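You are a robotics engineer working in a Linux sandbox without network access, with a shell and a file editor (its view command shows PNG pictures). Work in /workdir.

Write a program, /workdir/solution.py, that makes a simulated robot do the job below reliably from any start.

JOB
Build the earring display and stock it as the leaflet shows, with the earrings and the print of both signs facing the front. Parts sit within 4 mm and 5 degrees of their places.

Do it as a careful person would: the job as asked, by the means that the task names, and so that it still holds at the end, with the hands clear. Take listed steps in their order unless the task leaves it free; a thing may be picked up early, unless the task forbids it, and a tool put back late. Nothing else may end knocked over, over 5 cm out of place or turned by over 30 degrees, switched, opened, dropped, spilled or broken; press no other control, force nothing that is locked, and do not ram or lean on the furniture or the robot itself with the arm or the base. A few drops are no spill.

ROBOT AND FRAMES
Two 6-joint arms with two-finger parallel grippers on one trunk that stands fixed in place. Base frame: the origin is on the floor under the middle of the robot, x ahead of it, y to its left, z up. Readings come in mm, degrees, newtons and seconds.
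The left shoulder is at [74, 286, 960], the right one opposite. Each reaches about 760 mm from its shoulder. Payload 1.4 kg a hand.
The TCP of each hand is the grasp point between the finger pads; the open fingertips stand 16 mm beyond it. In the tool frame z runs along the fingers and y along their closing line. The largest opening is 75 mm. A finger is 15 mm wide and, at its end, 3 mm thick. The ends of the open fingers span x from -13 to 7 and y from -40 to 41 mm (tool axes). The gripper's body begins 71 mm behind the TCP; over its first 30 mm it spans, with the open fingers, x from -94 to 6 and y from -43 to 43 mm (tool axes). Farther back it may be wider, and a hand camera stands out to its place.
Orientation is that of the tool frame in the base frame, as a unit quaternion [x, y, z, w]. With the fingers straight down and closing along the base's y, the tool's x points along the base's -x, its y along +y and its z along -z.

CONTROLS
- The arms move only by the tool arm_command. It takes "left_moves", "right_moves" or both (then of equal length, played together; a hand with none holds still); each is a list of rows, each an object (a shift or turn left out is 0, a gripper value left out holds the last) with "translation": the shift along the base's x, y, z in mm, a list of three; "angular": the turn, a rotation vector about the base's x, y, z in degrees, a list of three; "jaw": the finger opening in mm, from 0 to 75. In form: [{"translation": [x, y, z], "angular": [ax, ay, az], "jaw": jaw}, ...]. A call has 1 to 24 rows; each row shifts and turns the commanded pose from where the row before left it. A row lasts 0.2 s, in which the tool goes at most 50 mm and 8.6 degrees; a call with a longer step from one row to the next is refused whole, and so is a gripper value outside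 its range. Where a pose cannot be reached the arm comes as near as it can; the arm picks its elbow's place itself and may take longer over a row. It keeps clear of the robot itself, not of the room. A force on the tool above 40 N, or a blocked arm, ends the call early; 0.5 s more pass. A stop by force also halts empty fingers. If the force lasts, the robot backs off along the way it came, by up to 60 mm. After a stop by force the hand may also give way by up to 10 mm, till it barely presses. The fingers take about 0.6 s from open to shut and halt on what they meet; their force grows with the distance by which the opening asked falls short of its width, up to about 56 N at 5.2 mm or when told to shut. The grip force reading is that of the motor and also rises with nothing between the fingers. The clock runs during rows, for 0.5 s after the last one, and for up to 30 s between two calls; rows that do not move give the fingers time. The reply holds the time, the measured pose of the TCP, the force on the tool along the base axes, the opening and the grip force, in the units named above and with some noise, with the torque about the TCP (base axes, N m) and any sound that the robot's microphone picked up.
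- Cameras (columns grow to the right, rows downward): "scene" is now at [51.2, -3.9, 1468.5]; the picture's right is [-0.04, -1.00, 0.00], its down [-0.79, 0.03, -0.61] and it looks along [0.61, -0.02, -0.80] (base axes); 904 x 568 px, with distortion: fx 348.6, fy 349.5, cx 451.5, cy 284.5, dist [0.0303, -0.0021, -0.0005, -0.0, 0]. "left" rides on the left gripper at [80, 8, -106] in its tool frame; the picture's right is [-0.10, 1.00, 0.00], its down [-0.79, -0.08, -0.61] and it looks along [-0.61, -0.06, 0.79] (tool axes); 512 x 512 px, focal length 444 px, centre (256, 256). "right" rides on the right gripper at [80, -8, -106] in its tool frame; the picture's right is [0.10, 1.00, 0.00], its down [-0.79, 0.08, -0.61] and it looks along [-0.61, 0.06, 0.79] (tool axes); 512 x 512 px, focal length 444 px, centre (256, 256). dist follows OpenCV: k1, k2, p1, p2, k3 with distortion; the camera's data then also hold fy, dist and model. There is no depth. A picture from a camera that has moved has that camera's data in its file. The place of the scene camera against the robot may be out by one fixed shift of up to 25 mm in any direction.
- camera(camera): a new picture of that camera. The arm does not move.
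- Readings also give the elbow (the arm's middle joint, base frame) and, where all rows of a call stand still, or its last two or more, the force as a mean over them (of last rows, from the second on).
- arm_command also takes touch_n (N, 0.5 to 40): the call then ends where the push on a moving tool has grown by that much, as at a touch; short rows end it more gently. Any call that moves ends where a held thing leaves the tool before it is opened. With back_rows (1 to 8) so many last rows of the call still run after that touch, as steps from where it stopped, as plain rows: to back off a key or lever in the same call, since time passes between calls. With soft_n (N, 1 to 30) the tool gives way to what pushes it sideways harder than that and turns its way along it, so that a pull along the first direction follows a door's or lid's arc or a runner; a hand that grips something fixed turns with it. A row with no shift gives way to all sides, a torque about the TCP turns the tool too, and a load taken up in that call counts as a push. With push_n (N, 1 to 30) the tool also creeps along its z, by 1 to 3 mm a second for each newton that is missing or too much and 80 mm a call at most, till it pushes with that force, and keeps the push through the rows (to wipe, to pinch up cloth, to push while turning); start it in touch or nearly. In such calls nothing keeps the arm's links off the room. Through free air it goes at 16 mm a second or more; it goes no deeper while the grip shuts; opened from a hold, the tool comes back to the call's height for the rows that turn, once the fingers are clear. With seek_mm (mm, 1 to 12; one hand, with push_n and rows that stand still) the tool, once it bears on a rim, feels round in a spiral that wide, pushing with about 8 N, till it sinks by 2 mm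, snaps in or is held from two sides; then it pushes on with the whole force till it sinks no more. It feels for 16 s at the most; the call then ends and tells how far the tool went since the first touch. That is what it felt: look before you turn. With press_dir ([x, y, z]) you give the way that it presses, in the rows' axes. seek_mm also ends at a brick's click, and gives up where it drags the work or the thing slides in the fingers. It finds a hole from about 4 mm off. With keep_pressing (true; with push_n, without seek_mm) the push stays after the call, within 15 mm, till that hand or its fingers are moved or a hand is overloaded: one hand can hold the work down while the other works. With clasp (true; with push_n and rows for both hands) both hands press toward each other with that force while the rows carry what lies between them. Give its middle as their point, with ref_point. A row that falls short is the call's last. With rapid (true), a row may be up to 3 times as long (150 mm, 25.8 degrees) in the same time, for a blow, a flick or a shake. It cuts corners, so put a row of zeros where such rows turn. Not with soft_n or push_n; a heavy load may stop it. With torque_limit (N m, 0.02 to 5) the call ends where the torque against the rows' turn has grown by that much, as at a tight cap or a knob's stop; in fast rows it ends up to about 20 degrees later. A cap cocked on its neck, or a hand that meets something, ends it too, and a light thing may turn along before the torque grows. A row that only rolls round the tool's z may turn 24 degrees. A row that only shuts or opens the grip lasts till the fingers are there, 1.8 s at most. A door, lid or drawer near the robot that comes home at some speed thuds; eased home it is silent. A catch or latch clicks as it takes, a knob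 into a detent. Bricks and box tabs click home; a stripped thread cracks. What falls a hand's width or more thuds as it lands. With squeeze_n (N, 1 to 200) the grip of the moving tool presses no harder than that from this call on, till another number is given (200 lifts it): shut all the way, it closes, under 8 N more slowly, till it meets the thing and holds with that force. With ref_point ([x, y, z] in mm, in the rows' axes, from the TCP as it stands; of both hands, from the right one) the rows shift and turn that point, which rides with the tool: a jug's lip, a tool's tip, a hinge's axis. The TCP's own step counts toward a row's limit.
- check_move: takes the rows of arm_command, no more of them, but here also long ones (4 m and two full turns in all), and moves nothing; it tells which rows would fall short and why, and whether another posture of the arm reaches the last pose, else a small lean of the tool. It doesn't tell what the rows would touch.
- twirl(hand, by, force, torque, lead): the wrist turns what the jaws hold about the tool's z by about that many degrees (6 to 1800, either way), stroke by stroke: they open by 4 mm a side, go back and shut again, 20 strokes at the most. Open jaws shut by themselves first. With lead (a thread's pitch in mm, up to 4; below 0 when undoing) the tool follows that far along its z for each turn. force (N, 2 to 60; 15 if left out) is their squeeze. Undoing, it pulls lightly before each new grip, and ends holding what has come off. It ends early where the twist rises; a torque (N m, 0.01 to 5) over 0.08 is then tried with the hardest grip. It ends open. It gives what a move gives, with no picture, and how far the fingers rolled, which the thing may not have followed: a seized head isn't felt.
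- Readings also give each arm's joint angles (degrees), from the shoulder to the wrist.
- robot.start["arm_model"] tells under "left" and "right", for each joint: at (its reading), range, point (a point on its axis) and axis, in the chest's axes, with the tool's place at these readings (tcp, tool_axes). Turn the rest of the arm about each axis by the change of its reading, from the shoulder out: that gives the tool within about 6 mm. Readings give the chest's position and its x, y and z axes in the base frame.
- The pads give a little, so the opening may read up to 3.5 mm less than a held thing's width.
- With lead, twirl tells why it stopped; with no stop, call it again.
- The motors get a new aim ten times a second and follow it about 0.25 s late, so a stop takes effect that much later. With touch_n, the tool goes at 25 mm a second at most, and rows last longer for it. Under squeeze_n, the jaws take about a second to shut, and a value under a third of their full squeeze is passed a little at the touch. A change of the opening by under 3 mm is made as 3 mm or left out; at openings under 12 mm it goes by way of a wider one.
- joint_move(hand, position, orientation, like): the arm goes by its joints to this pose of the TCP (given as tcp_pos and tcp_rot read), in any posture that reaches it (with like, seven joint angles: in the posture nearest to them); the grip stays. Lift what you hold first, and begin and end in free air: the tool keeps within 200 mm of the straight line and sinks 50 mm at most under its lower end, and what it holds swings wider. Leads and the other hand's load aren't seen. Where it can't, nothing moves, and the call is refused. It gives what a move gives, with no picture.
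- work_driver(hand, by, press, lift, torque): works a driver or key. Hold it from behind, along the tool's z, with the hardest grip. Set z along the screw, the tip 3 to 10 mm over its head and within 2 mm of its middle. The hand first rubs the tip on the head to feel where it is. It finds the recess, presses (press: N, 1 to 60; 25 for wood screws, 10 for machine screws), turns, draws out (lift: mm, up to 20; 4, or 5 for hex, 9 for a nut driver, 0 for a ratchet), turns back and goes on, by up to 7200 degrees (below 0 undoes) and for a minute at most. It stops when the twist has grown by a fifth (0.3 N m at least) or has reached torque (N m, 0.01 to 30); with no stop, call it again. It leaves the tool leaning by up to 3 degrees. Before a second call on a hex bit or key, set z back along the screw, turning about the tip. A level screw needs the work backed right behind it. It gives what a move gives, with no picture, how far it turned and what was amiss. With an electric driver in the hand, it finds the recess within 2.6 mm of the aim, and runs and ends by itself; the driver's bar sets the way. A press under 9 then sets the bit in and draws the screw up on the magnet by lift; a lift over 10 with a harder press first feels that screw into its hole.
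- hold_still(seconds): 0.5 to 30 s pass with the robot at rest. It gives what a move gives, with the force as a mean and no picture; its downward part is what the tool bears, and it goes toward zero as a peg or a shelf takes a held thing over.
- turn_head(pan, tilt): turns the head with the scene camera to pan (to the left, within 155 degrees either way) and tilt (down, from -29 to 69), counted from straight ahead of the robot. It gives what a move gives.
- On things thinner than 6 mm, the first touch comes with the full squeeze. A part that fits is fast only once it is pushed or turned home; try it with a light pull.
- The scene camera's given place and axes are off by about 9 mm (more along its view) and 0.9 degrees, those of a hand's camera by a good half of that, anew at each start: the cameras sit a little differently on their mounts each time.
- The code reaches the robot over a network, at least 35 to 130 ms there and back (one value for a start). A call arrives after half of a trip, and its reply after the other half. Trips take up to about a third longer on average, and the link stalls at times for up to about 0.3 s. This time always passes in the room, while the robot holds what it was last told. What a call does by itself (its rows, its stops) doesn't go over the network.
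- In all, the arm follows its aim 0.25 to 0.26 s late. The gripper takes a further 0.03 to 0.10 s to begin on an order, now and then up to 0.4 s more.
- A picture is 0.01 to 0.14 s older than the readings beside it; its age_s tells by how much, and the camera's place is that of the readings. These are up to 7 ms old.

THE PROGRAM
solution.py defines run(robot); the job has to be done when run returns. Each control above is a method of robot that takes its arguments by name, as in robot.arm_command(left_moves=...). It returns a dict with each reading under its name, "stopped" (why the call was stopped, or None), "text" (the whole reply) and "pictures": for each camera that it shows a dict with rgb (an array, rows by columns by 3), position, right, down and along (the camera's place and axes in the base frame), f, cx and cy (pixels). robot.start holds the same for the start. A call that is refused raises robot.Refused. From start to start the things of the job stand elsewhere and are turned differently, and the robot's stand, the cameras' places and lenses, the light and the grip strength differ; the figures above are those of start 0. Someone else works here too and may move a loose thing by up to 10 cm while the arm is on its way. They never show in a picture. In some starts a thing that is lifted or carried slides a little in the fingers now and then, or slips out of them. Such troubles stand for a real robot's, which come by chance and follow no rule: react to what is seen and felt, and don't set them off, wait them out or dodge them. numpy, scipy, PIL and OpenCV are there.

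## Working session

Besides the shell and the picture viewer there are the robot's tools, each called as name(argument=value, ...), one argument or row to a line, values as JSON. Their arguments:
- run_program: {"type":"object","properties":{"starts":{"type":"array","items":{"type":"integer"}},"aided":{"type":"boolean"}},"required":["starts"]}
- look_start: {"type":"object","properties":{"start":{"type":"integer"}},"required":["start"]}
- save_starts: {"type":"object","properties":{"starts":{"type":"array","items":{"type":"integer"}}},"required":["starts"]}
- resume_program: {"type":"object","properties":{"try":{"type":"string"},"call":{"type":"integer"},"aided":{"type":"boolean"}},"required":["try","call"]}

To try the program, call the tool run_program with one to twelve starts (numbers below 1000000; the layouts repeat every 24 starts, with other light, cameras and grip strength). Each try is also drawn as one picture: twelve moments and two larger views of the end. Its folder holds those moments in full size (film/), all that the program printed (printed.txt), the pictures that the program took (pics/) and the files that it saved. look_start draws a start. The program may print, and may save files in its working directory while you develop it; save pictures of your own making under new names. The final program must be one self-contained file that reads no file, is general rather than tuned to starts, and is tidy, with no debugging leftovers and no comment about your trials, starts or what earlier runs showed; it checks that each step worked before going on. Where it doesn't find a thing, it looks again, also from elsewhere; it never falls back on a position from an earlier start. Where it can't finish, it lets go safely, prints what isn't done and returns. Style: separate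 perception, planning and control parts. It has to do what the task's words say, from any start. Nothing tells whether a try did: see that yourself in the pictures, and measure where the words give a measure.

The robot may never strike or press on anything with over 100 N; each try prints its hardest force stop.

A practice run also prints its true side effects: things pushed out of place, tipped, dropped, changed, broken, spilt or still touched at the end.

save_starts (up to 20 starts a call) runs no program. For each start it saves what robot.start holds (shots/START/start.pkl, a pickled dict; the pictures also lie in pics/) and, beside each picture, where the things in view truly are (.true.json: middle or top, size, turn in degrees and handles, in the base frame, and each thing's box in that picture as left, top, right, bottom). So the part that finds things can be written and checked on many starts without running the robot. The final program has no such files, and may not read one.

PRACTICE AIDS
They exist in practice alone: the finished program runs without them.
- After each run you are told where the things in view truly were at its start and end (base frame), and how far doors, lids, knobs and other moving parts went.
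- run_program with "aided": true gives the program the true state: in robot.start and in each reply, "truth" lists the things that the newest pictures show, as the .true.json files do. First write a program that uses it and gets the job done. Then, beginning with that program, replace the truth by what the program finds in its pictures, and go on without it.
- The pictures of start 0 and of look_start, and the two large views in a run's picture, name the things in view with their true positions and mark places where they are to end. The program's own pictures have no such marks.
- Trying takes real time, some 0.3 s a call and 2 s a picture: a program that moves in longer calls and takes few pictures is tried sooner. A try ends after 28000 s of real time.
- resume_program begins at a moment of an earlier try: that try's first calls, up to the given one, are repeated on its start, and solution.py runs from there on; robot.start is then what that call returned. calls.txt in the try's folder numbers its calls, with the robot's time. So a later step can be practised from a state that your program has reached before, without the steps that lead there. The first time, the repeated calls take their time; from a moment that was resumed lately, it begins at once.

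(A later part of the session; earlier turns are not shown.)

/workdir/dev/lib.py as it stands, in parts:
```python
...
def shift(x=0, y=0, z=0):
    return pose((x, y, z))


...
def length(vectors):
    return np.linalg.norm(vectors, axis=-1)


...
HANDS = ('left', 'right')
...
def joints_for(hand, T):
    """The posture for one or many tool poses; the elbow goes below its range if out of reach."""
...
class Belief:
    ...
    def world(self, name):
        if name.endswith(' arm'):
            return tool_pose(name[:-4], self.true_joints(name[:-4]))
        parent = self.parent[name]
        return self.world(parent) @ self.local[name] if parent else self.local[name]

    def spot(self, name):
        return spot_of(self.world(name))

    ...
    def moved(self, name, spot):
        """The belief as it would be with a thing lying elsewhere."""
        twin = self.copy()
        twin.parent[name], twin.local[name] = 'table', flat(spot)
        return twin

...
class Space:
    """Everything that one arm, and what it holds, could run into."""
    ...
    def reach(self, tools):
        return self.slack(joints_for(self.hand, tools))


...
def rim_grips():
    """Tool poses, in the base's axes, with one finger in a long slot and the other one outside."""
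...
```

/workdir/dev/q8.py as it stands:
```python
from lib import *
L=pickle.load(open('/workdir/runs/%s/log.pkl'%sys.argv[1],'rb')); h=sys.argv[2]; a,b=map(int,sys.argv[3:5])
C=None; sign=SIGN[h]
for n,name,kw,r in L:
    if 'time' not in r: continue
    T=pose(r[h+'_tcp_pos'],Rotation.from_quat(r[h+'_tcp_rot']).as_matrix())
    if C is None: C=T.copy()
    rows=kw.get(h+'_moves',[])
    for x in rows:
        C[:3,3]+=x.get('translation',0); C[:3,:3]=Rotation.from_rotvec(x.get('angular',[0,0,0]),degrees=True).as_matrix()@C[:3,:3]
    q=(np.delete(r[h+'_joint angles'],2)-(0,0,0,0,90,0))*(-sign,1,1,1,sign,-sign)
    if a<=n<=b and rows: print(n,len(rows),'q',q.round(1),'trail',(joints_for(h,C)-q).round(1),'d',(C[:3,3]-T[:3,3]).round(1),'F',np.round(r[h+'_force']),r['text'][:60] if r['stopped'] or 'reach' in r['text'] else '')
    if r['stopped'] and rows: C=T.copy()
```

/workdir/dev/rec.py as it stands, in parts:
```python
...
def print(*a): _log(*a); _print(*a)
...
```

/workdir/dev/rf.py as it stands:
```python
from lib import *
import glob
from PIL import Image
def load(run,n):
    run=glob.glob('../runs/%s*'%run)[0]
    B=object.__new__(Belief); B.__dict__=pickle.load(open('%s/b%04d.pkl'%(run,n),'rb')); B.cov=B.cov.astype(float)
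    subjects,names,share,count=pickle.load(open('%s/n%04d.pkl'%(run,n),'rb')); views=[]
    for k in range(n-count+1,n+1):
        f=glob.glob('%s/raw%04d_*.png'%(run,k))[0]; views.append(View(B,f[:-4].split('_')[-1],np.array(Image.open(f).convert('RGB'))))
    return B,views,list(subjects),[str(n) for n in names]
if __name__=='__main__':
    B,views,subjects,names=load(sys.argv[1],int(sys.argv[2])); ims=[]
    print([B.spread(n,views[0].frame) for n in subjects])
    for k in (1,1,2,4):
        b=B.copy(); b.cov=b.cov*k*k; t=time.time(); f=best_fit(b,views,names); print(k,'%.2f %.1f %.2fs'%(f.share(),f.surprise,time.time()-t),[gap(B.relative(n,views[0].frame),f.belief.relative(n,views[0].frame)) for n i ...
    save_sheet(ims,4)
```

```bash
cd /workdir/dev; ls /workdir/runs/036_start41 | grep -v -E '^(raw|fit|b0|n0)' ; for d in /workdir/runs/0[12-3]*; do if [ -f $d/say.txt ]; then echo "$(basename $d): $(grep -E 'WORKPLACE' $d/say.txt | sed -E 's/.*WORKPLACE (\[[^]]*\]).*/\1/' | uniq | head -3 | tr '\n' ' ')"; fi; done; cat > r1.py <<'E'
from rf import *
B=load('036_start41',32)[0]
print(B.spot('base'), B.offset)
G=rim_grips()
for dx in (-14,0,10,20,30,40):
    b=B.moved('base',B.spot('base')+(dx,0,0)); out=[]
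    for hand in HANDS:
        sp=Space(b,hand,None,ignore=['base'],alone=True)
        tools=b.world('base')@G
        s=np.minimum(sp.reach(tools),sp.reach(shift(z=35)@tools)); k=s.argmax()
        out.append((hand,s.max().round(1),G[k][:3,3].round(),G[k][:3,2].round(2),joints_for(hand,tools[k]).round()))
    print(dx,out)
E
python3 r1.py
```

```text
calls.txt
film
film.png
log.pkl
pics
printed.txt
say.txt
solution.py
025_start13: [479.6,-95.1,-88.7] 
026_start2: [647.6,59.5,106.8] [588.4,32.8,153.4] [514.1,60.1,176.9] 
026_start5: [607.2,70.,179.8] 
027_start26: [648.,57.6,106.7] 
027_start32: [620.7,37.9,-86.] [429.6,47.,-88.9] 
027_start5: [607.4,69.7,179.8] [467.9,46.1,-100.1] 
028_start27: [663.,-34.2,89.] [544.7,-33.6,129.6] [500.4,-32.,-165.6] 
028_start31: [576.3,-48.9,19.] 
028_start50: [650.2,61.5,107.1] [547.9,88.8,152.5] 
029_start52: [562.9,-26.7,-91.] [503.6,-8.,-91.1] 
030_start52: [564.7,-26.,-90.9] 
031_start33: [617.2,36.8,-95.6] [441.5,19.9,-92.9] 
032_start38: [611.4,8.5,-93.5] [456.1,2.1,-92.9] 
032_start55: [574.1,-52.8,18.9] 
035_start36: [519.4,110.1,103.3] 
035_start38: [614.3,0.8,-93.7] [613.4,2.3,-93.7] 
035_start47: [581.6,60.4,161.3] [432.6,68.3,-105.1] 
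036_start24: [637.9,-50.9,-87.8] 
036_start40: [560.6,70.,85.7] [485.9,75.3,31.3] [461.1,81.8,-15.4] 
036_start41: [658.2,5.7,-174.4] [658.1,4.6,-174.3] 
036_start56: [620.,35.3,-86.] 
[ 664.94    5.49 -173.72] {'left': array([-0.42, -0.89, -1.03, -4.26, -2.15,  0.58]), 'right': array([ 0.,  0., -0., -0.,  0.,  0.])}
-14 [('left', np.float64(12.9), array([102., -18.,  26.]), array([-0.  ,  0.59, -0.81]), array([-25.,  67.,  53.,  40., -30.,  53.])), ('right', np.float64(3.7), array([102.,  52.,  26.]), array([ 0.  , -0.59, -0.81]), array([ 20.,  73.,  40.,  58.,  35., -73.]))]
0 [('left', np.float64(6.0), array([102., -18.,  26.]), array([-0.  ,  0.59, -0.81]), array([-25.,  72.,  43.,  45., -30.,  54.])), ('right', np.float64(-12.1), array([102.,  52.,  26.]), array([ 0.  , -0.59, -0.81]), array([ 19.,  86.,  14.,  71.,  35., -74.]))]
10 [('left', np.float64(1.0), array([102., -18.,  26.]), array([-0.  ,  0.59, -0.81]), array([-24.,  77.,  33.,  50., -30.,  54.])), ('right', np.float64(-16.4), array([102.,  52.,  26.]), array([ 0.  , -0.59, -0.81]), array([ 19.,  88.,   9.,  74.,  35., -74.]))]
20 [('left', np.float64(-11.7), array([102., -14.,  26.]), array([-0.  ,  0.31, -0.95]), array([ -21.,   88.,   12.,   71.,  -16., -119.])), ('right', np.float64(-20.9), array([102.,  52.,  26.]), array([ 0.  , -0.59, -0.81]), array([ 19.,  90.,   5.,  76.,  35., -75.]))]
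30 [('left', np.float64(-16.0), array([102., -14.,  26.]), array([-0.  ,  0.31, -0.95]), array([ -21.,   90.,    8.,   73.,  -16., -118.])), ('right', np.float64(-25.4), array([102.,  52.,  26.]), array([ 0.  , -0.59, -0.81]), array([ 18.,  93.,   0.,  79.,  35., -75.]))]
40 [('left', np.float64(-20.3), array([102., -14.,  26.]), array([-0.  ,  0.31, -0.95]), array([ -21.,   92.,    4.,   75.,  -16., -118.])), ('right', np.float64(-30.1), array([102.,  52.,  26.]), array([ 0.  , -0.59, -0.81]), array([ 18.,  95.,  -4.,  81.,  35., -76.]))]
```

```bash
cd /workdir/dev; awk '/INSTALL card/{p=1} p' /workdir/runs/036_start24/say.txt | cut -c1-150 | head -90
```

```text
357 INSTALL card 2 right 3.66 1 [4.1,0.,62.1] [-0.3,-0.,-1.]
367 close 34.00 [0.5,0.2,0.7,-0.2,-0.1,0.2]
371 held 0.90 [0.4,-0.,0.6,-0.,-0.2,-0.]
378     high [-9.6,-0.3,33.7] [-8.6,0.4,44.1] [0.4,11.,-0.8] lean [-0.1,-0.]
381     catch17 [-5.8,0.1,17.1] [-4.6,-0.1,28.3] [0.2,11.8,0.2] lean [-0.,0.1]
384     catch18 [-3.9,-0.7,6.2] [-2.8,0.2,17.2] [-0.7,11.6,-0.8] lean [-0.1,-0.]
387     level [-4.5,0.,0.3] [-3.1,0.1,12.3] [-0.1,12.7,-0.1] lean [-0.1,-0.]
390     level [1.6,-0.2,0.] [1.6,0.5,-0.2] [0.4,-0.3,-0.7] lean [-0.4,-0.3]
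395     DONE T[467,-48,897]/-95/6
395 INSTALL card 1 right 4.43 1 [6.1,0.,62.1] [-0.4,-0.,-0.9]
404 close 34.00 [0.4,1.1,1.9,-0.8,-0.2,-0.1]
408 held 0.90 [0.6,-0.1,2.3,-0.,-0.1,-0.]
413     high [-5.3,2.1,37.1] [-4.3,1.9,47.4] [-0.1,10.8,0.2] lean [0.2,0.3]
416     catch17 [-5.8,-2.5,13.3] [-4.7,-2.7,24.2] [-0.5,11.4,0.2] lean [0.2,0.4]
419     catch18 [-4.8,-0.6,-0.1] [-3.9,-0.6,10.] [-0.4,10.6,0.1] lean [0.1,0.4]
422     level [-6.7,-0.2,0.7] [-5.1,-2.1,13.8] [0.6,13.7,1.9] lean [0.2,0.4]
425     level [-3.9,-0.4,7.5] [-3.9,-1.,9.9] [0.2,2.5,0.7] lean [-0.4,-0.2]
429     catch17 [-8.6,-0.3,16.] [-7.6,-0.2,26.3] [0.,10.7,-0.1] lean [0.3,0.3]
432     catch18 [-8.1,-1.8,9.4] [-6.9,-2.,20.8] [-0.1,12.,0.3] lean [-0.2,-0.3]
435     catch24 [-5.6,-0.5,3.8] [-4.6,-0.8,14.3] [-0.4,10.9,0.4] lean [0.7,0.6]
438     level [-6.,-0.4,2.3] [-4.4,-1.4,15.4] [0.3,13.8,1.] lean [0.2,0.1]
441     level [-5.3,-0.5,7.4] [-5.2,-0.9,10.] [-0.1,2.7,0.5] lean [-0.9,-0.9]
445     catch17 [-10.8,2.4,16.3] [-9.7,2.1,27.2] [0.5,11.4,0.2] lean [0.2,0.2]
448     catch18 [-6.4,-0.5,5.2] [-5.3,-0.5,15.8] [-0.1,11.2,0.] lean [0.2,0.1]
451     level [-6.4,-0.3,3.7] [-4.8,-1.,16.9] [0.3,13.8,0.6] lean [0.2,0.1]
454     level [-5.6,-0.5,7.5] [-5.6,-1.3,9.9] [-0.2,2.5,0.9] lean [-0.6,-0.5]
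458     catch17 [-11.4,1.1,17.] [-10.3,1.2,28.1] [0.3,11.5,-0.1] lean [0.1,0.2]
461     catch18 [-6.7,-0.5,5.1] [-5.6,-0.7,15.8] [-0.2,11.2,0.3] lean [-0.1,0.1]
464     level [-7.2,-0.5,3.7] [-5.6,-1.,17.1] [0.1,14.1,0.5] lean [0.1,0.2]
467     level [-6.1,-0.5,7.5] [-6.,-1.3,9.8] [0.3,2.3,0.8] lean [-0.4,-0.2]
471     catch17 [-7.6,-1.9,12.4] [-6.6,-1.5,22.5] [-0.5,10.6,-0.3] lean [0.1,0.4]
474     catch18 [-7.1,-0.5,5.2] [-6.,-0.7,15.9] [-0.1,11.2,0.2] lean [0.3,0.5]
477     level [-7.5,-0.5,3.4] [-5.7,-1.2,17.] [0.,14.4,0.8] lean [0.4,0.6]
480     level [-5.6,-0.5,7.7] [-5.5,-1.5,9.8] [0.2,2.2,1.] lean [-0.2,-0.1]
484     catch17 [-8.2,1.1,15.9] [-7.2,1.3,26.2] [0.,10.8,-0.2] lean [0.3,0.4]
487     catch18 [-5.6,-0.5,5.] [-4.5,-0.8,15.9] [-0.2,11.5,0.3] lean [0.5,0.6]
490     level [-5.,-0.4,4.2] [-3.4,-0.7,17.4] [0.2,13.9,0.3] lean [0.4,0.5]
493     level [-2.8,-0.4,7.5] [-2.8,-1.2,9.7] [0.1,2.3,0.9] lean [-0.7,-0.6]
Trying again: the card 1 does not catch.
Trying again: stopped in row 9 (right hand): the force on the tool passed its limit at 40 N (the readings are from after the stop); the commanded pose
Trying again: stopped in row 3 (right hand): the force on the tool passed its limit at 40 N (the readings are from after the stop); the commanded pose
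Trying again: stopped in row 6 (right hand): the force on the tool passed its limit at 40 N (the readings are from after the stop); the commanded pose
Giving up: stopped in row 4 (right hand): the force on the tool passed its limit at 40 N (the readings are from after the stop); the commanded pose is
While clearing the hands: stopped in row 3 (right hand): the force on the tool passed its limit at 40 N (the readings are from after the stop); the co
end t=701
```

```bash
cd /workdir/dev; cat rec.py | head -80; for r in 036_start40 036_start56; do echo $r; awk '/INSTALL card/{p=1} /INSTALL header/{p=0} p' /workdir/runs/$r/say.txt | grep -E 'INSTALL|level|press|DONE' | cut -c1-110 | head -50; done
```

```text
import base64,zlib
class Recorder:
    def __init__(s,robot,n=0): s.r=robot; s.start=robot.start; s.Refused=robot.Refused; s.log=[]; s.n=n; s.truth=robot.start.get('truth'); s.t=robot.start.get('time',0)
    def __getattr__(s,name):
        def call(**kw):
            r=getattr(s.r,name)(**kw); s.n+=1; s.t=r.get('time',s.t)
            if r.get('truth') is not None: s.truth=r['truth']
            for c,p in r.get('pictures',{}).items(): cv2.imwrite('raw%04d_%s.png'%(s.n,c),np.ascontiguousarray(p['rgb'][:,:,::-1]))
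            s.log.append((s.n,name,kw,{k:({c:{a:b for a,b in p.items() if a!='rgb'} for c,p in v.items()} if k=='pictures' else v) for k,v in r.items()})); return r
        return call
    def save(s): pickle.dump(s.log,open('log.pkl','wb'))
def true_of(rob,kind): return [(t['centre'],t['yaw'],t['tilt']) for k,t in truth_list(rob.truth) if k==kind]
def fmt(a): return ' '.join(('%.2f'%x if isinstance(x,float) else np.array2string(x,precision=1,separator=',').replace(' ','') if isinstance(x,np.ndarray) else str(x)) for x in a)
_LOG=open('say.txt','w'); _print=print
def _log(*a): _print(*a,file=_LOG,flush=True)
def print(*a): _log(*a); _print(*a)
def _say(self,*a): _log(self.rig.robot.n,fmt(a))
def _note(self,views,fit,subjects,good):
    n=self.rig.robot.n; t='%.2f s%.1f %s %s'%(fit.share(),fit.surprise,' '.join('%s=%.2f/%d'%(k,fit.share(k),fit.expected.get(k,0)) for k in subjects),'' if good else 'BAD')
    (not good) and _log(n,'  look',t); cv2.imwrite('fit%04d.jpg'%n,np.hstack([draw_fit(v,[fit],1.5,'%d %s %s'%(n,v.camera,t)) for v in views])[:,:,::-1]); pickle.dump(dict(self.belief.__dict__,cov=self.belief.cov.astype(np.float32)),open('b%04d.pkl'%n,'wb')); pickle.dump((subjects,list(fit.expected),fit.share(),len(views)),open('n%04d.pkl'%n,'wb'))
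Hands.say=_say; Hands.note=_note
def _truth(self,name):
    rob=self.rig.robot; c=[t for k,t in truth_list(rob.truth or []) if k==kind_of(name)]
    if not c: return '-'
    p=carry(self.belief.world(name),shape_of(name).middle); t=min(c,key=lambda t:length(p-t['centre']))
    return 'T%s/%d/%d'%(str([int(v) for v in t['centre']]).replace(' ',''),t['yaw'],t['tilt']) if length(p-t['centre'])<30 else '-'
Hands.truth=_truth
def _snote(self,name,best,spots): _log('   search',name,'%.2f'%best.share() if best else None,best.belief.spot(name).round() if best else '')
Survey.note=_snote
_run=run
def run(robot):
    robot=Recorder(robot)
    try: _run(robot)
    finally: robot.save(); _log('end t=%.0f'%robot.t)
036_start40
412 INSTALL card 2 right 4.86 1 [6.1,0.,62.1] [-0.4,-0.,-0.9]
442     level [-6.4,-0.1,0.4] [-4.7,-0.5,13.9] [0.3,14.2,0.4] lean [-0.1,-0.]
445     level [0.6,-0.1,0.] [0.7,-0.3,1.1] [0.9,1.2,0.2] lean [-0.4,-0.4]
450     DONE T[448,0,897]/-92/1
450 INSTALL card 1 right 5.43 1 [9.6,0.,61.3] [-0.6,-0.,-0.8]
480     level [-5.7,-0.5,0.] [-4.2,-0.8,12.9] [-0.4,13.5,0.4] lean [0.1,0.]
483     level [-0.1,-0.4,0.] [-0.1,-0.6,0.6] [0.5,0.6,0.1] lean [-0.1,-0.2]
488     DONE T[448,74,897]/-92/6
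488 INSTALL card 3 right 3.85 1 [2.1,0.,61.7] [-0.1,-0.,-1.]
516     level [-6.7,-0.4,0.6] [-5.2,-0.8,13.3] [0.1,13.4,0.4] lean [0.4,0.5]
519     level [0.5,-0.4,0.5] [0.5,-0.7,0.2] [0.5,-0.3,0.2] lean [0.3,0.3]
524     DONE T[406,2,855]/-92/1
552 INSTALL card 6 right 2.73 1 [0.,0.,61.] [0.,0.,-1.]
583     level [-4.7,-0.6,0.2] [-3.1,-0.8,13.3] [-0.2,13.8,0.3] lean [0.2,0.1]
586     level [0.3,-0.7,0.4] [0.3,-0.5,0.6] [0.3,0.2,-0.2] lean [0.,-0.3]
591     DONE T[367,2,813]/-91/6
591 INSTALL card 6 left 3.27 -1 [0.,0.,61.] [0.,0.,-1.]
621     level [6.,-0.2,2.2] [4.3,-0.3,15.7] [0.2,-14.2,-0.1] lean [-0.1,-0.1]
624     level [0.,-0.4,0.7] [0.,-0.1,0.8] [0.2,-0.2,0.3] lean [0.5,0.5]
629     DONE T[406,75,855]/-91/6
629 INSTALL card 4 right 3.45 1 [4.1,0.,62.1] [-0.3,-0.,-1.]
657     level [-4.9,-0.2,0.5] [-3.2,-0.3,13.9] [0.1,14.1,0.1] lean [0.2,0.2]
660     level [-0.1,-0.8,0.6] [-0.1,-0.7,0.7] [0.8,0.2,-0.] lean [0.1,0.]
665     DONE T[364,2,813]/-92/1
665 INSTALL card 5 right 3.78 1 [4.1,0.,62.1] [-0.3,-0.,-1.]
690     level [-2.7,-0.1,1.5] [-1.3,-0.3,13.6] [0.3,12.7,0.1] lean [0.2,0.6]
693     level [0.8,0.2,0.5] [0.8,0.4,1.2] [0.7,0.8,-0.2] lean [0.1,0.5]
698     DONE T[364,76,813]/-91/6
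698 INSTALL price right 3.20 1 [0.,0.,43.] [0.,0.,-1.]
734     level [-3.2,-0.7,0.6] [-0.6,-0.8,16.5] [-0.1,18.5,0.1] lean [0.,0.4]
737     level [-0.1,-0.6,0.9] [-0.1,-0.6,0.6] [0.8,-0.4,0.] lean [0.2,0.3]
742     DONE [-0.,0.8,1.2] [-0.,0.7,0.3] [1.1,-1.,0.2] 0.12 T[322,41,769]/-91/0
036_start56
313 INSTALL card 2 right 4.40 1 [6.1,0.,62.1] [-0.4,-0.,-0.9]
342     level [-6.1,-0.8,0.4] [-4.5,-0.4,13.5] [0.1,13.8,-0.4] lean [0.4,0.5]
345     level [1.1,0.1,0.7] [1.1,-0.4,-0.4] [-0.1,-1.1,0.5] lean [-0.2,-0.5]
350     DONE T[461,-3,897]/-89/1
350 INSTALL card 1 right 5.30 1 [9.6,0.,61.3] [-0.6,-0.,-0.8]
375     level [-4.7,-0.3,0.8] [-3.,-0.3,14.2] [0.1,14.1,-0.] lean [0.1,0.3]
378     level [1.,-0.1,0.5] [1.,-0.2,1.5] [-0.1,1.1,0.] lean [-0.1,0.1]
383     DONE T[463,71,897]/-91/2
383 INSTALL card 3 right 3.46 1 [2.1,0.,61.7] [-0.1,-0.,-1.]
413     level [-6.4,-0.3,0.2] [-4.6,-0.6,13.8] [0.2,14.3,0.3] lean [-0.2,0.1]
416     level [1.,0.,1.9] [1.,0.1,1.5] [-0.2,-0.4,-0.1] lean [-0.2,0.]
421     DONE T[417,-3,855]/-90/6
442 INSTALL card 6 right 2.73 1 [0.,0.,61.] [0.,0.,-1.]
467     level [-5.1,-0.4,0.4] [-3.7,-0.7,12.8] [-0.1,13.,0.3] lean [0.1,-0.2]
470     level [0.5,-0.2,0.2] [0.5,0.2,0.5] [-0.5,0.4,-0.5] lean [0.1,-0.4]
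475     DONE T[375,-2,813]/-90/6
475 INSTALL card 6 left 3.34 -1 [0.,0.,61.] [0.,0.,-1.]
508     level [4.2,-0.1,0.7] [2.8,-0.1,13.1] [0.4,-13.1,0.] lean [0.2,0.1]
511     level [-0.7,0.1,0.6] [-0.7,0.5,0.6] [0.2,-0.1,0.5] lean [0.6,0.3]
516     DONE T[420,73,855]/-90/0
516 INSTALL card 4 right 3.73 1 [4.1,0.,62.1] [-0.3,-0.,-1.]
554     level [-5.9,-0.3,0.2] [-4.4,-0.7,12.9] [0.2,13.3,0.4] lean [0.2,-0.]
557     level [-0.7,-0.4,0.] [-0.7,-0.1,0.5] [-0.3,0.4,-0.2] lean [-0.5,-0.5]
562     DONE T[375,-3,813]/-90/6
562 INSTALL card 5 right 3.20 1 [2.1,0.,61.7] [-0.1,-0.,-1.]
594     level [-3.5,-0.5,0.5] [-2.,-0.6,13.3] [0.1,13.5,0.1] lean [-0.,-0.2]
597     level [0.7,-0.2,-0.] [0.7,-0.1,-0.7] [-0.1,-0.6,-0.1] lean [-0.1,0.1]
602     DONE T[375,71,813]/-90/6
602 INSTALL price right 2.99 1 [0.,0.,43.] [0.,0.,-1.]
628     level [-7.1,-0.5,0.1] [-4.,-1.,17.4] [-0.,20.2,0.6] lean [-0.1,-0.4]
631     level [0.1,-0.6,1.4] [0.1,-1.5,0.9] [-0.6,-0.6,1.] lean [-0.1,-0.]
636     DONE [0.5,-0.3,-0.] [0.5,-0.1,-0.3] [-0.4,-0.3,-0.2] -0.41 T[334,35,769]/-91/0
```

```bash
cd /workdir/dev; cat > r2.py <<'E'
from lib import *
import glob
rows=[]
for d in sorted(glob.glob('../runs/0[23]*')):
    try: L=pickle.load(open(d+'/log.pkl','rb'))
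    except Exception: continue
    for n,nm,kw,r in L:
        if nm!='arm_command' or 'time' not in r: continue
        h='left' if 'left_moves' in kw else 'right'
        e=r[h+'_joint angles'][3]; f=length(np.array(r[h+'_force']))
        rows.append((e,f))
        if r['stopped'] and 'force' in r['stopped']: print(d[8:],n,h,np.round(r[h+'_joint angles']),np.round(r[h+'_force']),r['stopped'][:60])
rows=np.array(rows)
for a in range(24,70,4):
    m=(rows[:,0]>=a)&(rows[:,0]<a+4)
    if m.any(): print(a,m.sum(),np.percentile(rows[m,1],[50,90,100]).round())
E
python3 r2.py; python3 q8.py 036_start24 right 414 500 | cut -c1-200 | head -60
```

```text
022_start13 134 left [ 39.  36.   0. 109.  23.  93.  39.] [-0.  1.  5.] stopped in row 6 (left hand): the force on the tool passed i
022_start13 160 left [ 44.  36.   0. 108.  24. 102.  37.] [-1.  1.  8.] stopped in row 4 (left hand): the force on the tool passed i
036_start24 496 right [ 37.  52.   0.  30.  66.  73. -38.] [-6. -5. -2.] stopped in row 9 (right hand): the force on the tool passed 
036_start24 498 right [ 37.  55.   0.  31.  68.  73. -38.] [4. 2. 3.] stopped in row 3 (right hand): the force on the tool passed 
036_start24 500 right [ 36.  54.   0.  30.  68.  72. -38.] [-3. -3. -1.] stopped in row 6 (right hand): the force on the tool passed 
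036_start24 502 right [ 36.  54.   0.  30.  69.  72. -37.] [-8. -6. -3.] stopped in row 4 (right hand): the force on the tool passed 
036_start24 504 right [ 37.  55.   0.  30.  69.  72. -37.] [-1. -1.  2.] stopped in row 3 (right hand): the force on the tool passed 
24 9 [2. 7. 8.]
28 18 [ 7. 11. 11.]
32 30 [ 4.  9. 11.]
36 72 [ 6. 11. 14.]
40 124 [ 6. 11. 13.]
44 235 [ 5. 10. 13.]
48 442 [ 4.  9. 13.]
52 705 [ 4.  9. 13.]
56 870 [ 4.  9. 13.]
60 915 [ 3.  8. 12.]
64 1591 [ 3.  7. 11.]
68 1349 [ 3.  7. 16.]
414 6 q [ 32.8  36.6  65.   47.9  29.3 -41.3] trail [ 0.3 -1.5  1.3 -1.5  0.4  0.5] d [-2.5  3.8  8.1] F [7. 4. 2.] 
417 6 q [ 33.   37.1  67.3  45.5  28.2 -40.8] trail [ 0.1  1.1  0.5  0.1 -0.3  0.2] d [ -2.4  -1.5 -12.5] F [3. 0. 4.] 
420 8 q [ 31.8  34.   73.1  40.3  30.5 -41. ] trail [-0.3 -0.5  0.5  0.1  0.4 -0.2] d [-0.5 -2.7  1.7] F [3. 2. 0.] 
423 15 q [ 36.3  45.7  49.5  59.1  19.8 -38.6] trail [ 0.4  2.1  0.6  0.4 -1.6  0.4] d [ -3.   -4.  -23.6] F [-6. -5.  1.] 
426 10 q [ 33.   36.4  65.2  46.9  27.2 -38.4] trail [-0.4 -1.2  0.8 -0.7  0.7  0.3] d [ 0.7 -1.4  7.6] F [5. 4. 1.] 
427 1 q [ 33.4  36.8  64.3  47.5  27.2 -38.1] trail [ 0.2  0.9  0.2 -0.6  0.6  0.2] d [-0.5  3.  -6.9] F [-2. -1. -2.] 
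430 6 q [ 32.8  35.7  68.   44.4  28.3 -38.5] trail [-0.3 -0.   1.2 -0.3 -0.3 -0.3] d [-0.4 -4.6 -7.4] F [2. 1. 3.] 
433 11 q [ 32.6  36.5  67.5  45.   27.7 -38.6] trail [-0.  -0.6  1.2 -0.7 -1.   0.7] d [ 0.2 -3.4 -1.8] F [3. 2. 1.] 
436 8 q [ 31.8  33.7  73.2  39.8  29.7 -38.7] trail [-0.5 -0.8  1.3 -0.7  0.3  0.1] d [-0.1 -4.1 -0.3] F [7. 5. 3.] 
439 15 q [ 36.5  46.2  48.5  59.2  19.6 -37.5] trail [ 0.1  1.7  1.5 -0.  -2.   0.4] d [ -2.2  -7.  -24.5] F [4. 3. 6.] 
442 9 q [ 33.2  36.6  64.8  46.6  26.6 -38. ] trail [-0.4 -1.2  0.7 -0.7  0.8  0.1] d [ 0.6 -1.   7.3] F [8. 6. 2.] 
443 1 q [ 33.1  36.8  64.5  46.5  26.8 -37.6] trail [-0.2  1.  -0.3  0.1  0.5  0.6] d [ 0.8 -0.1 -7.1] F [-9. -4. -3.] 
446 6 q [ 32.8  36.   68.1  44.2  27.1 -37.8] trail [-0.3 -0.2  0.9 -0.2  0.1 -0.1] d [-0.5 -3.5 -3. ] F [1. 2. 1.] 
449 8 q [ 31.7  33.4  73.5  39.5  29.5 -38.2] trail [-0.4 -0.4  0.9 -0.5  0.  -0.1] d [ 0.9 -4.2 -1. ] F [2. 2. 2.] 
452 15 q [ 36.4  46.1  48.8  59.2  19.9 -37.8] trail [ 0.2  1.7  1.6 -0.1 -2.4  1. ] d [ -2.5  -7.  -24.6] F [-2. -2.  3.] 
455 10 q [ 33.1  36.4  65.   46.6  26.6 -37.2] trail [-0.4 -1.2  1.1 -1.2  1.   0.3] d [ 0.9 -1.1  6.5] F [5. 4. 2.] 
456 1 q [ 33.1  36.7  64.6  46.4  27.  -36.9] trail [-0.4  0.9  0.1  0.   0.6  0.1] d [ 0.6 -2.  -8.5] F [-6. -4. -2.] 
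459 6 q [ 32.7  36.1  67.9  44.2  27.4 -37.7] trail [-0.4 -0.3  1.1 -0.2 -0.1 -0.1] d [-0.5 -4.4 -3.1] F [4. 4. 3.] 
462 8 q [ 31.7  33.5  73.2  39.6  29.5 -37.9] trail [-0.5 -0.6  1.5 -1.   0.1 -0.1] d [ 1.  -4.9 -2. ] F [3. 3. 2.] 
465 15 q [ 36.6  45.4  50.1  58.2  19.2 -37.4] trail [ 0.1  2.4  0.2  1.2 -2.   0.5] d [ -2.3  -8.  -24.8] F [-5. -5.  3.] 
468 10 q [ 33.   36.3  65.6  46.1  26.8 -37.2] trail [-0.4 -1.2  0.9 -0.9  0.7  0.3] d [ 0.9 -1.3  8.1] F [ 0.  1. -1.] 
469 1 q [ 33.   36.7  65.3  46.6  27.  -37. ] trail [-0.3  0.7 -0.1 -0.2  0.5  0.1] d [ 2.3 -0.6 -4.5] F [-9. -5. -3.] 
472 6 q [ 32.7  35.9  68.3  44.   27.3 -37.7] trail [-0.4 -0.5  1.3 -0.5  0.2 -0.2] d [-0.2 -4.7 -2.3] F [0. 1. 2.] 
475 8 q [ 31.6  33.5  73.4  39.5  29.9 -38.2] trail [-0.4 -0.7  1.3 -0.9 -0.3  0. ] d [ 1.3 -4.6 -1. ] F [3. 3. 1.] 
478 15 q [ 36.6  45.9  49.   59.1  19.2 -37.6] trail [ 0.   1.8  1.1  0.3 -2.1  0.6] d [ -1.4  -7.4 -22.9] F [-7. -6.  0.] 
481 10 q [ 32.9  36.6  64.8  46.9  26.9 -37.4] trail [-0.3 -1.5  1.5 -1.6  0.5  0.4] d [ 0.6 -0.7  7.5] F [5. 2. 1.] 
482 1 q [ 32.9  36.9  64.2  47.2  26.9 -37.1] trail [-0.2  0.5  0.6 -0.7  0.4  0.1] d [ 0.4 -0.8 -6.9] F [-8. -5. -2.] 
485 6 q [ 32.5  35.8  68.6  44.1  27.6 -38. ] trail [-0.3 -0.3  0.7 -0.5 -0.1  0.2] d [ 0.7 -2.4 -1.3] F [-4. -0. -2.] 
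488 8 q [ 31.6  33.4  73.3  39.9  29.6 -38.2] trail [-0.4 -0.6  1.4 -1.  -0.1  0. ] d [ 1.  -3.8 -2.4] F [7. 3. 2.] 
491 15 q [ 36.4  45.8  49.3  59.2  19.3 -37.7] trail [ 0.2  1.8  1.1  0.1 -1.9  0.5] d [ -2.   -5.7 -23.2] F [-9. -7.  1.] 
494 5 q [ 36.8  49.9  40.1  66.3  17.2 -37.3] trail [ 0.3  0.2  0.7 -0.9 -0.3  0.6] d [-0.6  2.7 -4.3] F [-4. -3. -3.] 
495 1 q [ 36.8  50.   39.9  66.4  17.2 -37.2] trail [ 0.3  0.1  0.9 -1.  -0.3  0.5] d [-0.6  2.5 -4.2] F [-6. -4. -3.] 
496 9 q [ 36.7  52.3  29.7  66.1  17.4 -37.5] trail [  0.3   5.2 -10.6  14.   -0.6  -0.1] d [-25.2 -17.2 -10.5] F [-6. -5. -2.] time: 669.9
left_tcp_pos: [356.1, 79.5, 980.6]
left_tcp_rot:
497 1 q [ 36.6  54.9  29.9  68.1  17.4 -37.5] trail [ 0.1 -2.4 -0.6 -1.8 -0.1  0. ] d [ 5.6  4.7 28.3] F [-2. -2. -5.] 
498 9 q [ 36.7  54.7  30.8  68.4  17.2 -37.5] trail [ -0.1   2.5 -10.8   7.8   0.2   0.1] d [-5.1 -3.3 24.8] F [4. 2. 3.] time: 671.7
left_tcp_pos: [356.2, 79.6, 980.6]
left_tcp_rot:
499 1 q [ 36.6  55.1  30.   68.5  17.2 -37.5] trail [ 0.1 -0.3  0.6 -0.  -0.   0.1] d [-1.  -0.7 -0.2] F [9. 6. 3.] 
500 9 q [ 36.5  54.4  29.9  68.4  17.5 -37.5] trail [ 0.1  3.  -9.9  8.4 -0.2  0.1] d [-8.5 -5.4 14.9] F [-3. -3. -1.] time: 674.2
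left_tcp_pos: [356.2, 79.6, 980.6]
left_tcp_rot:
```

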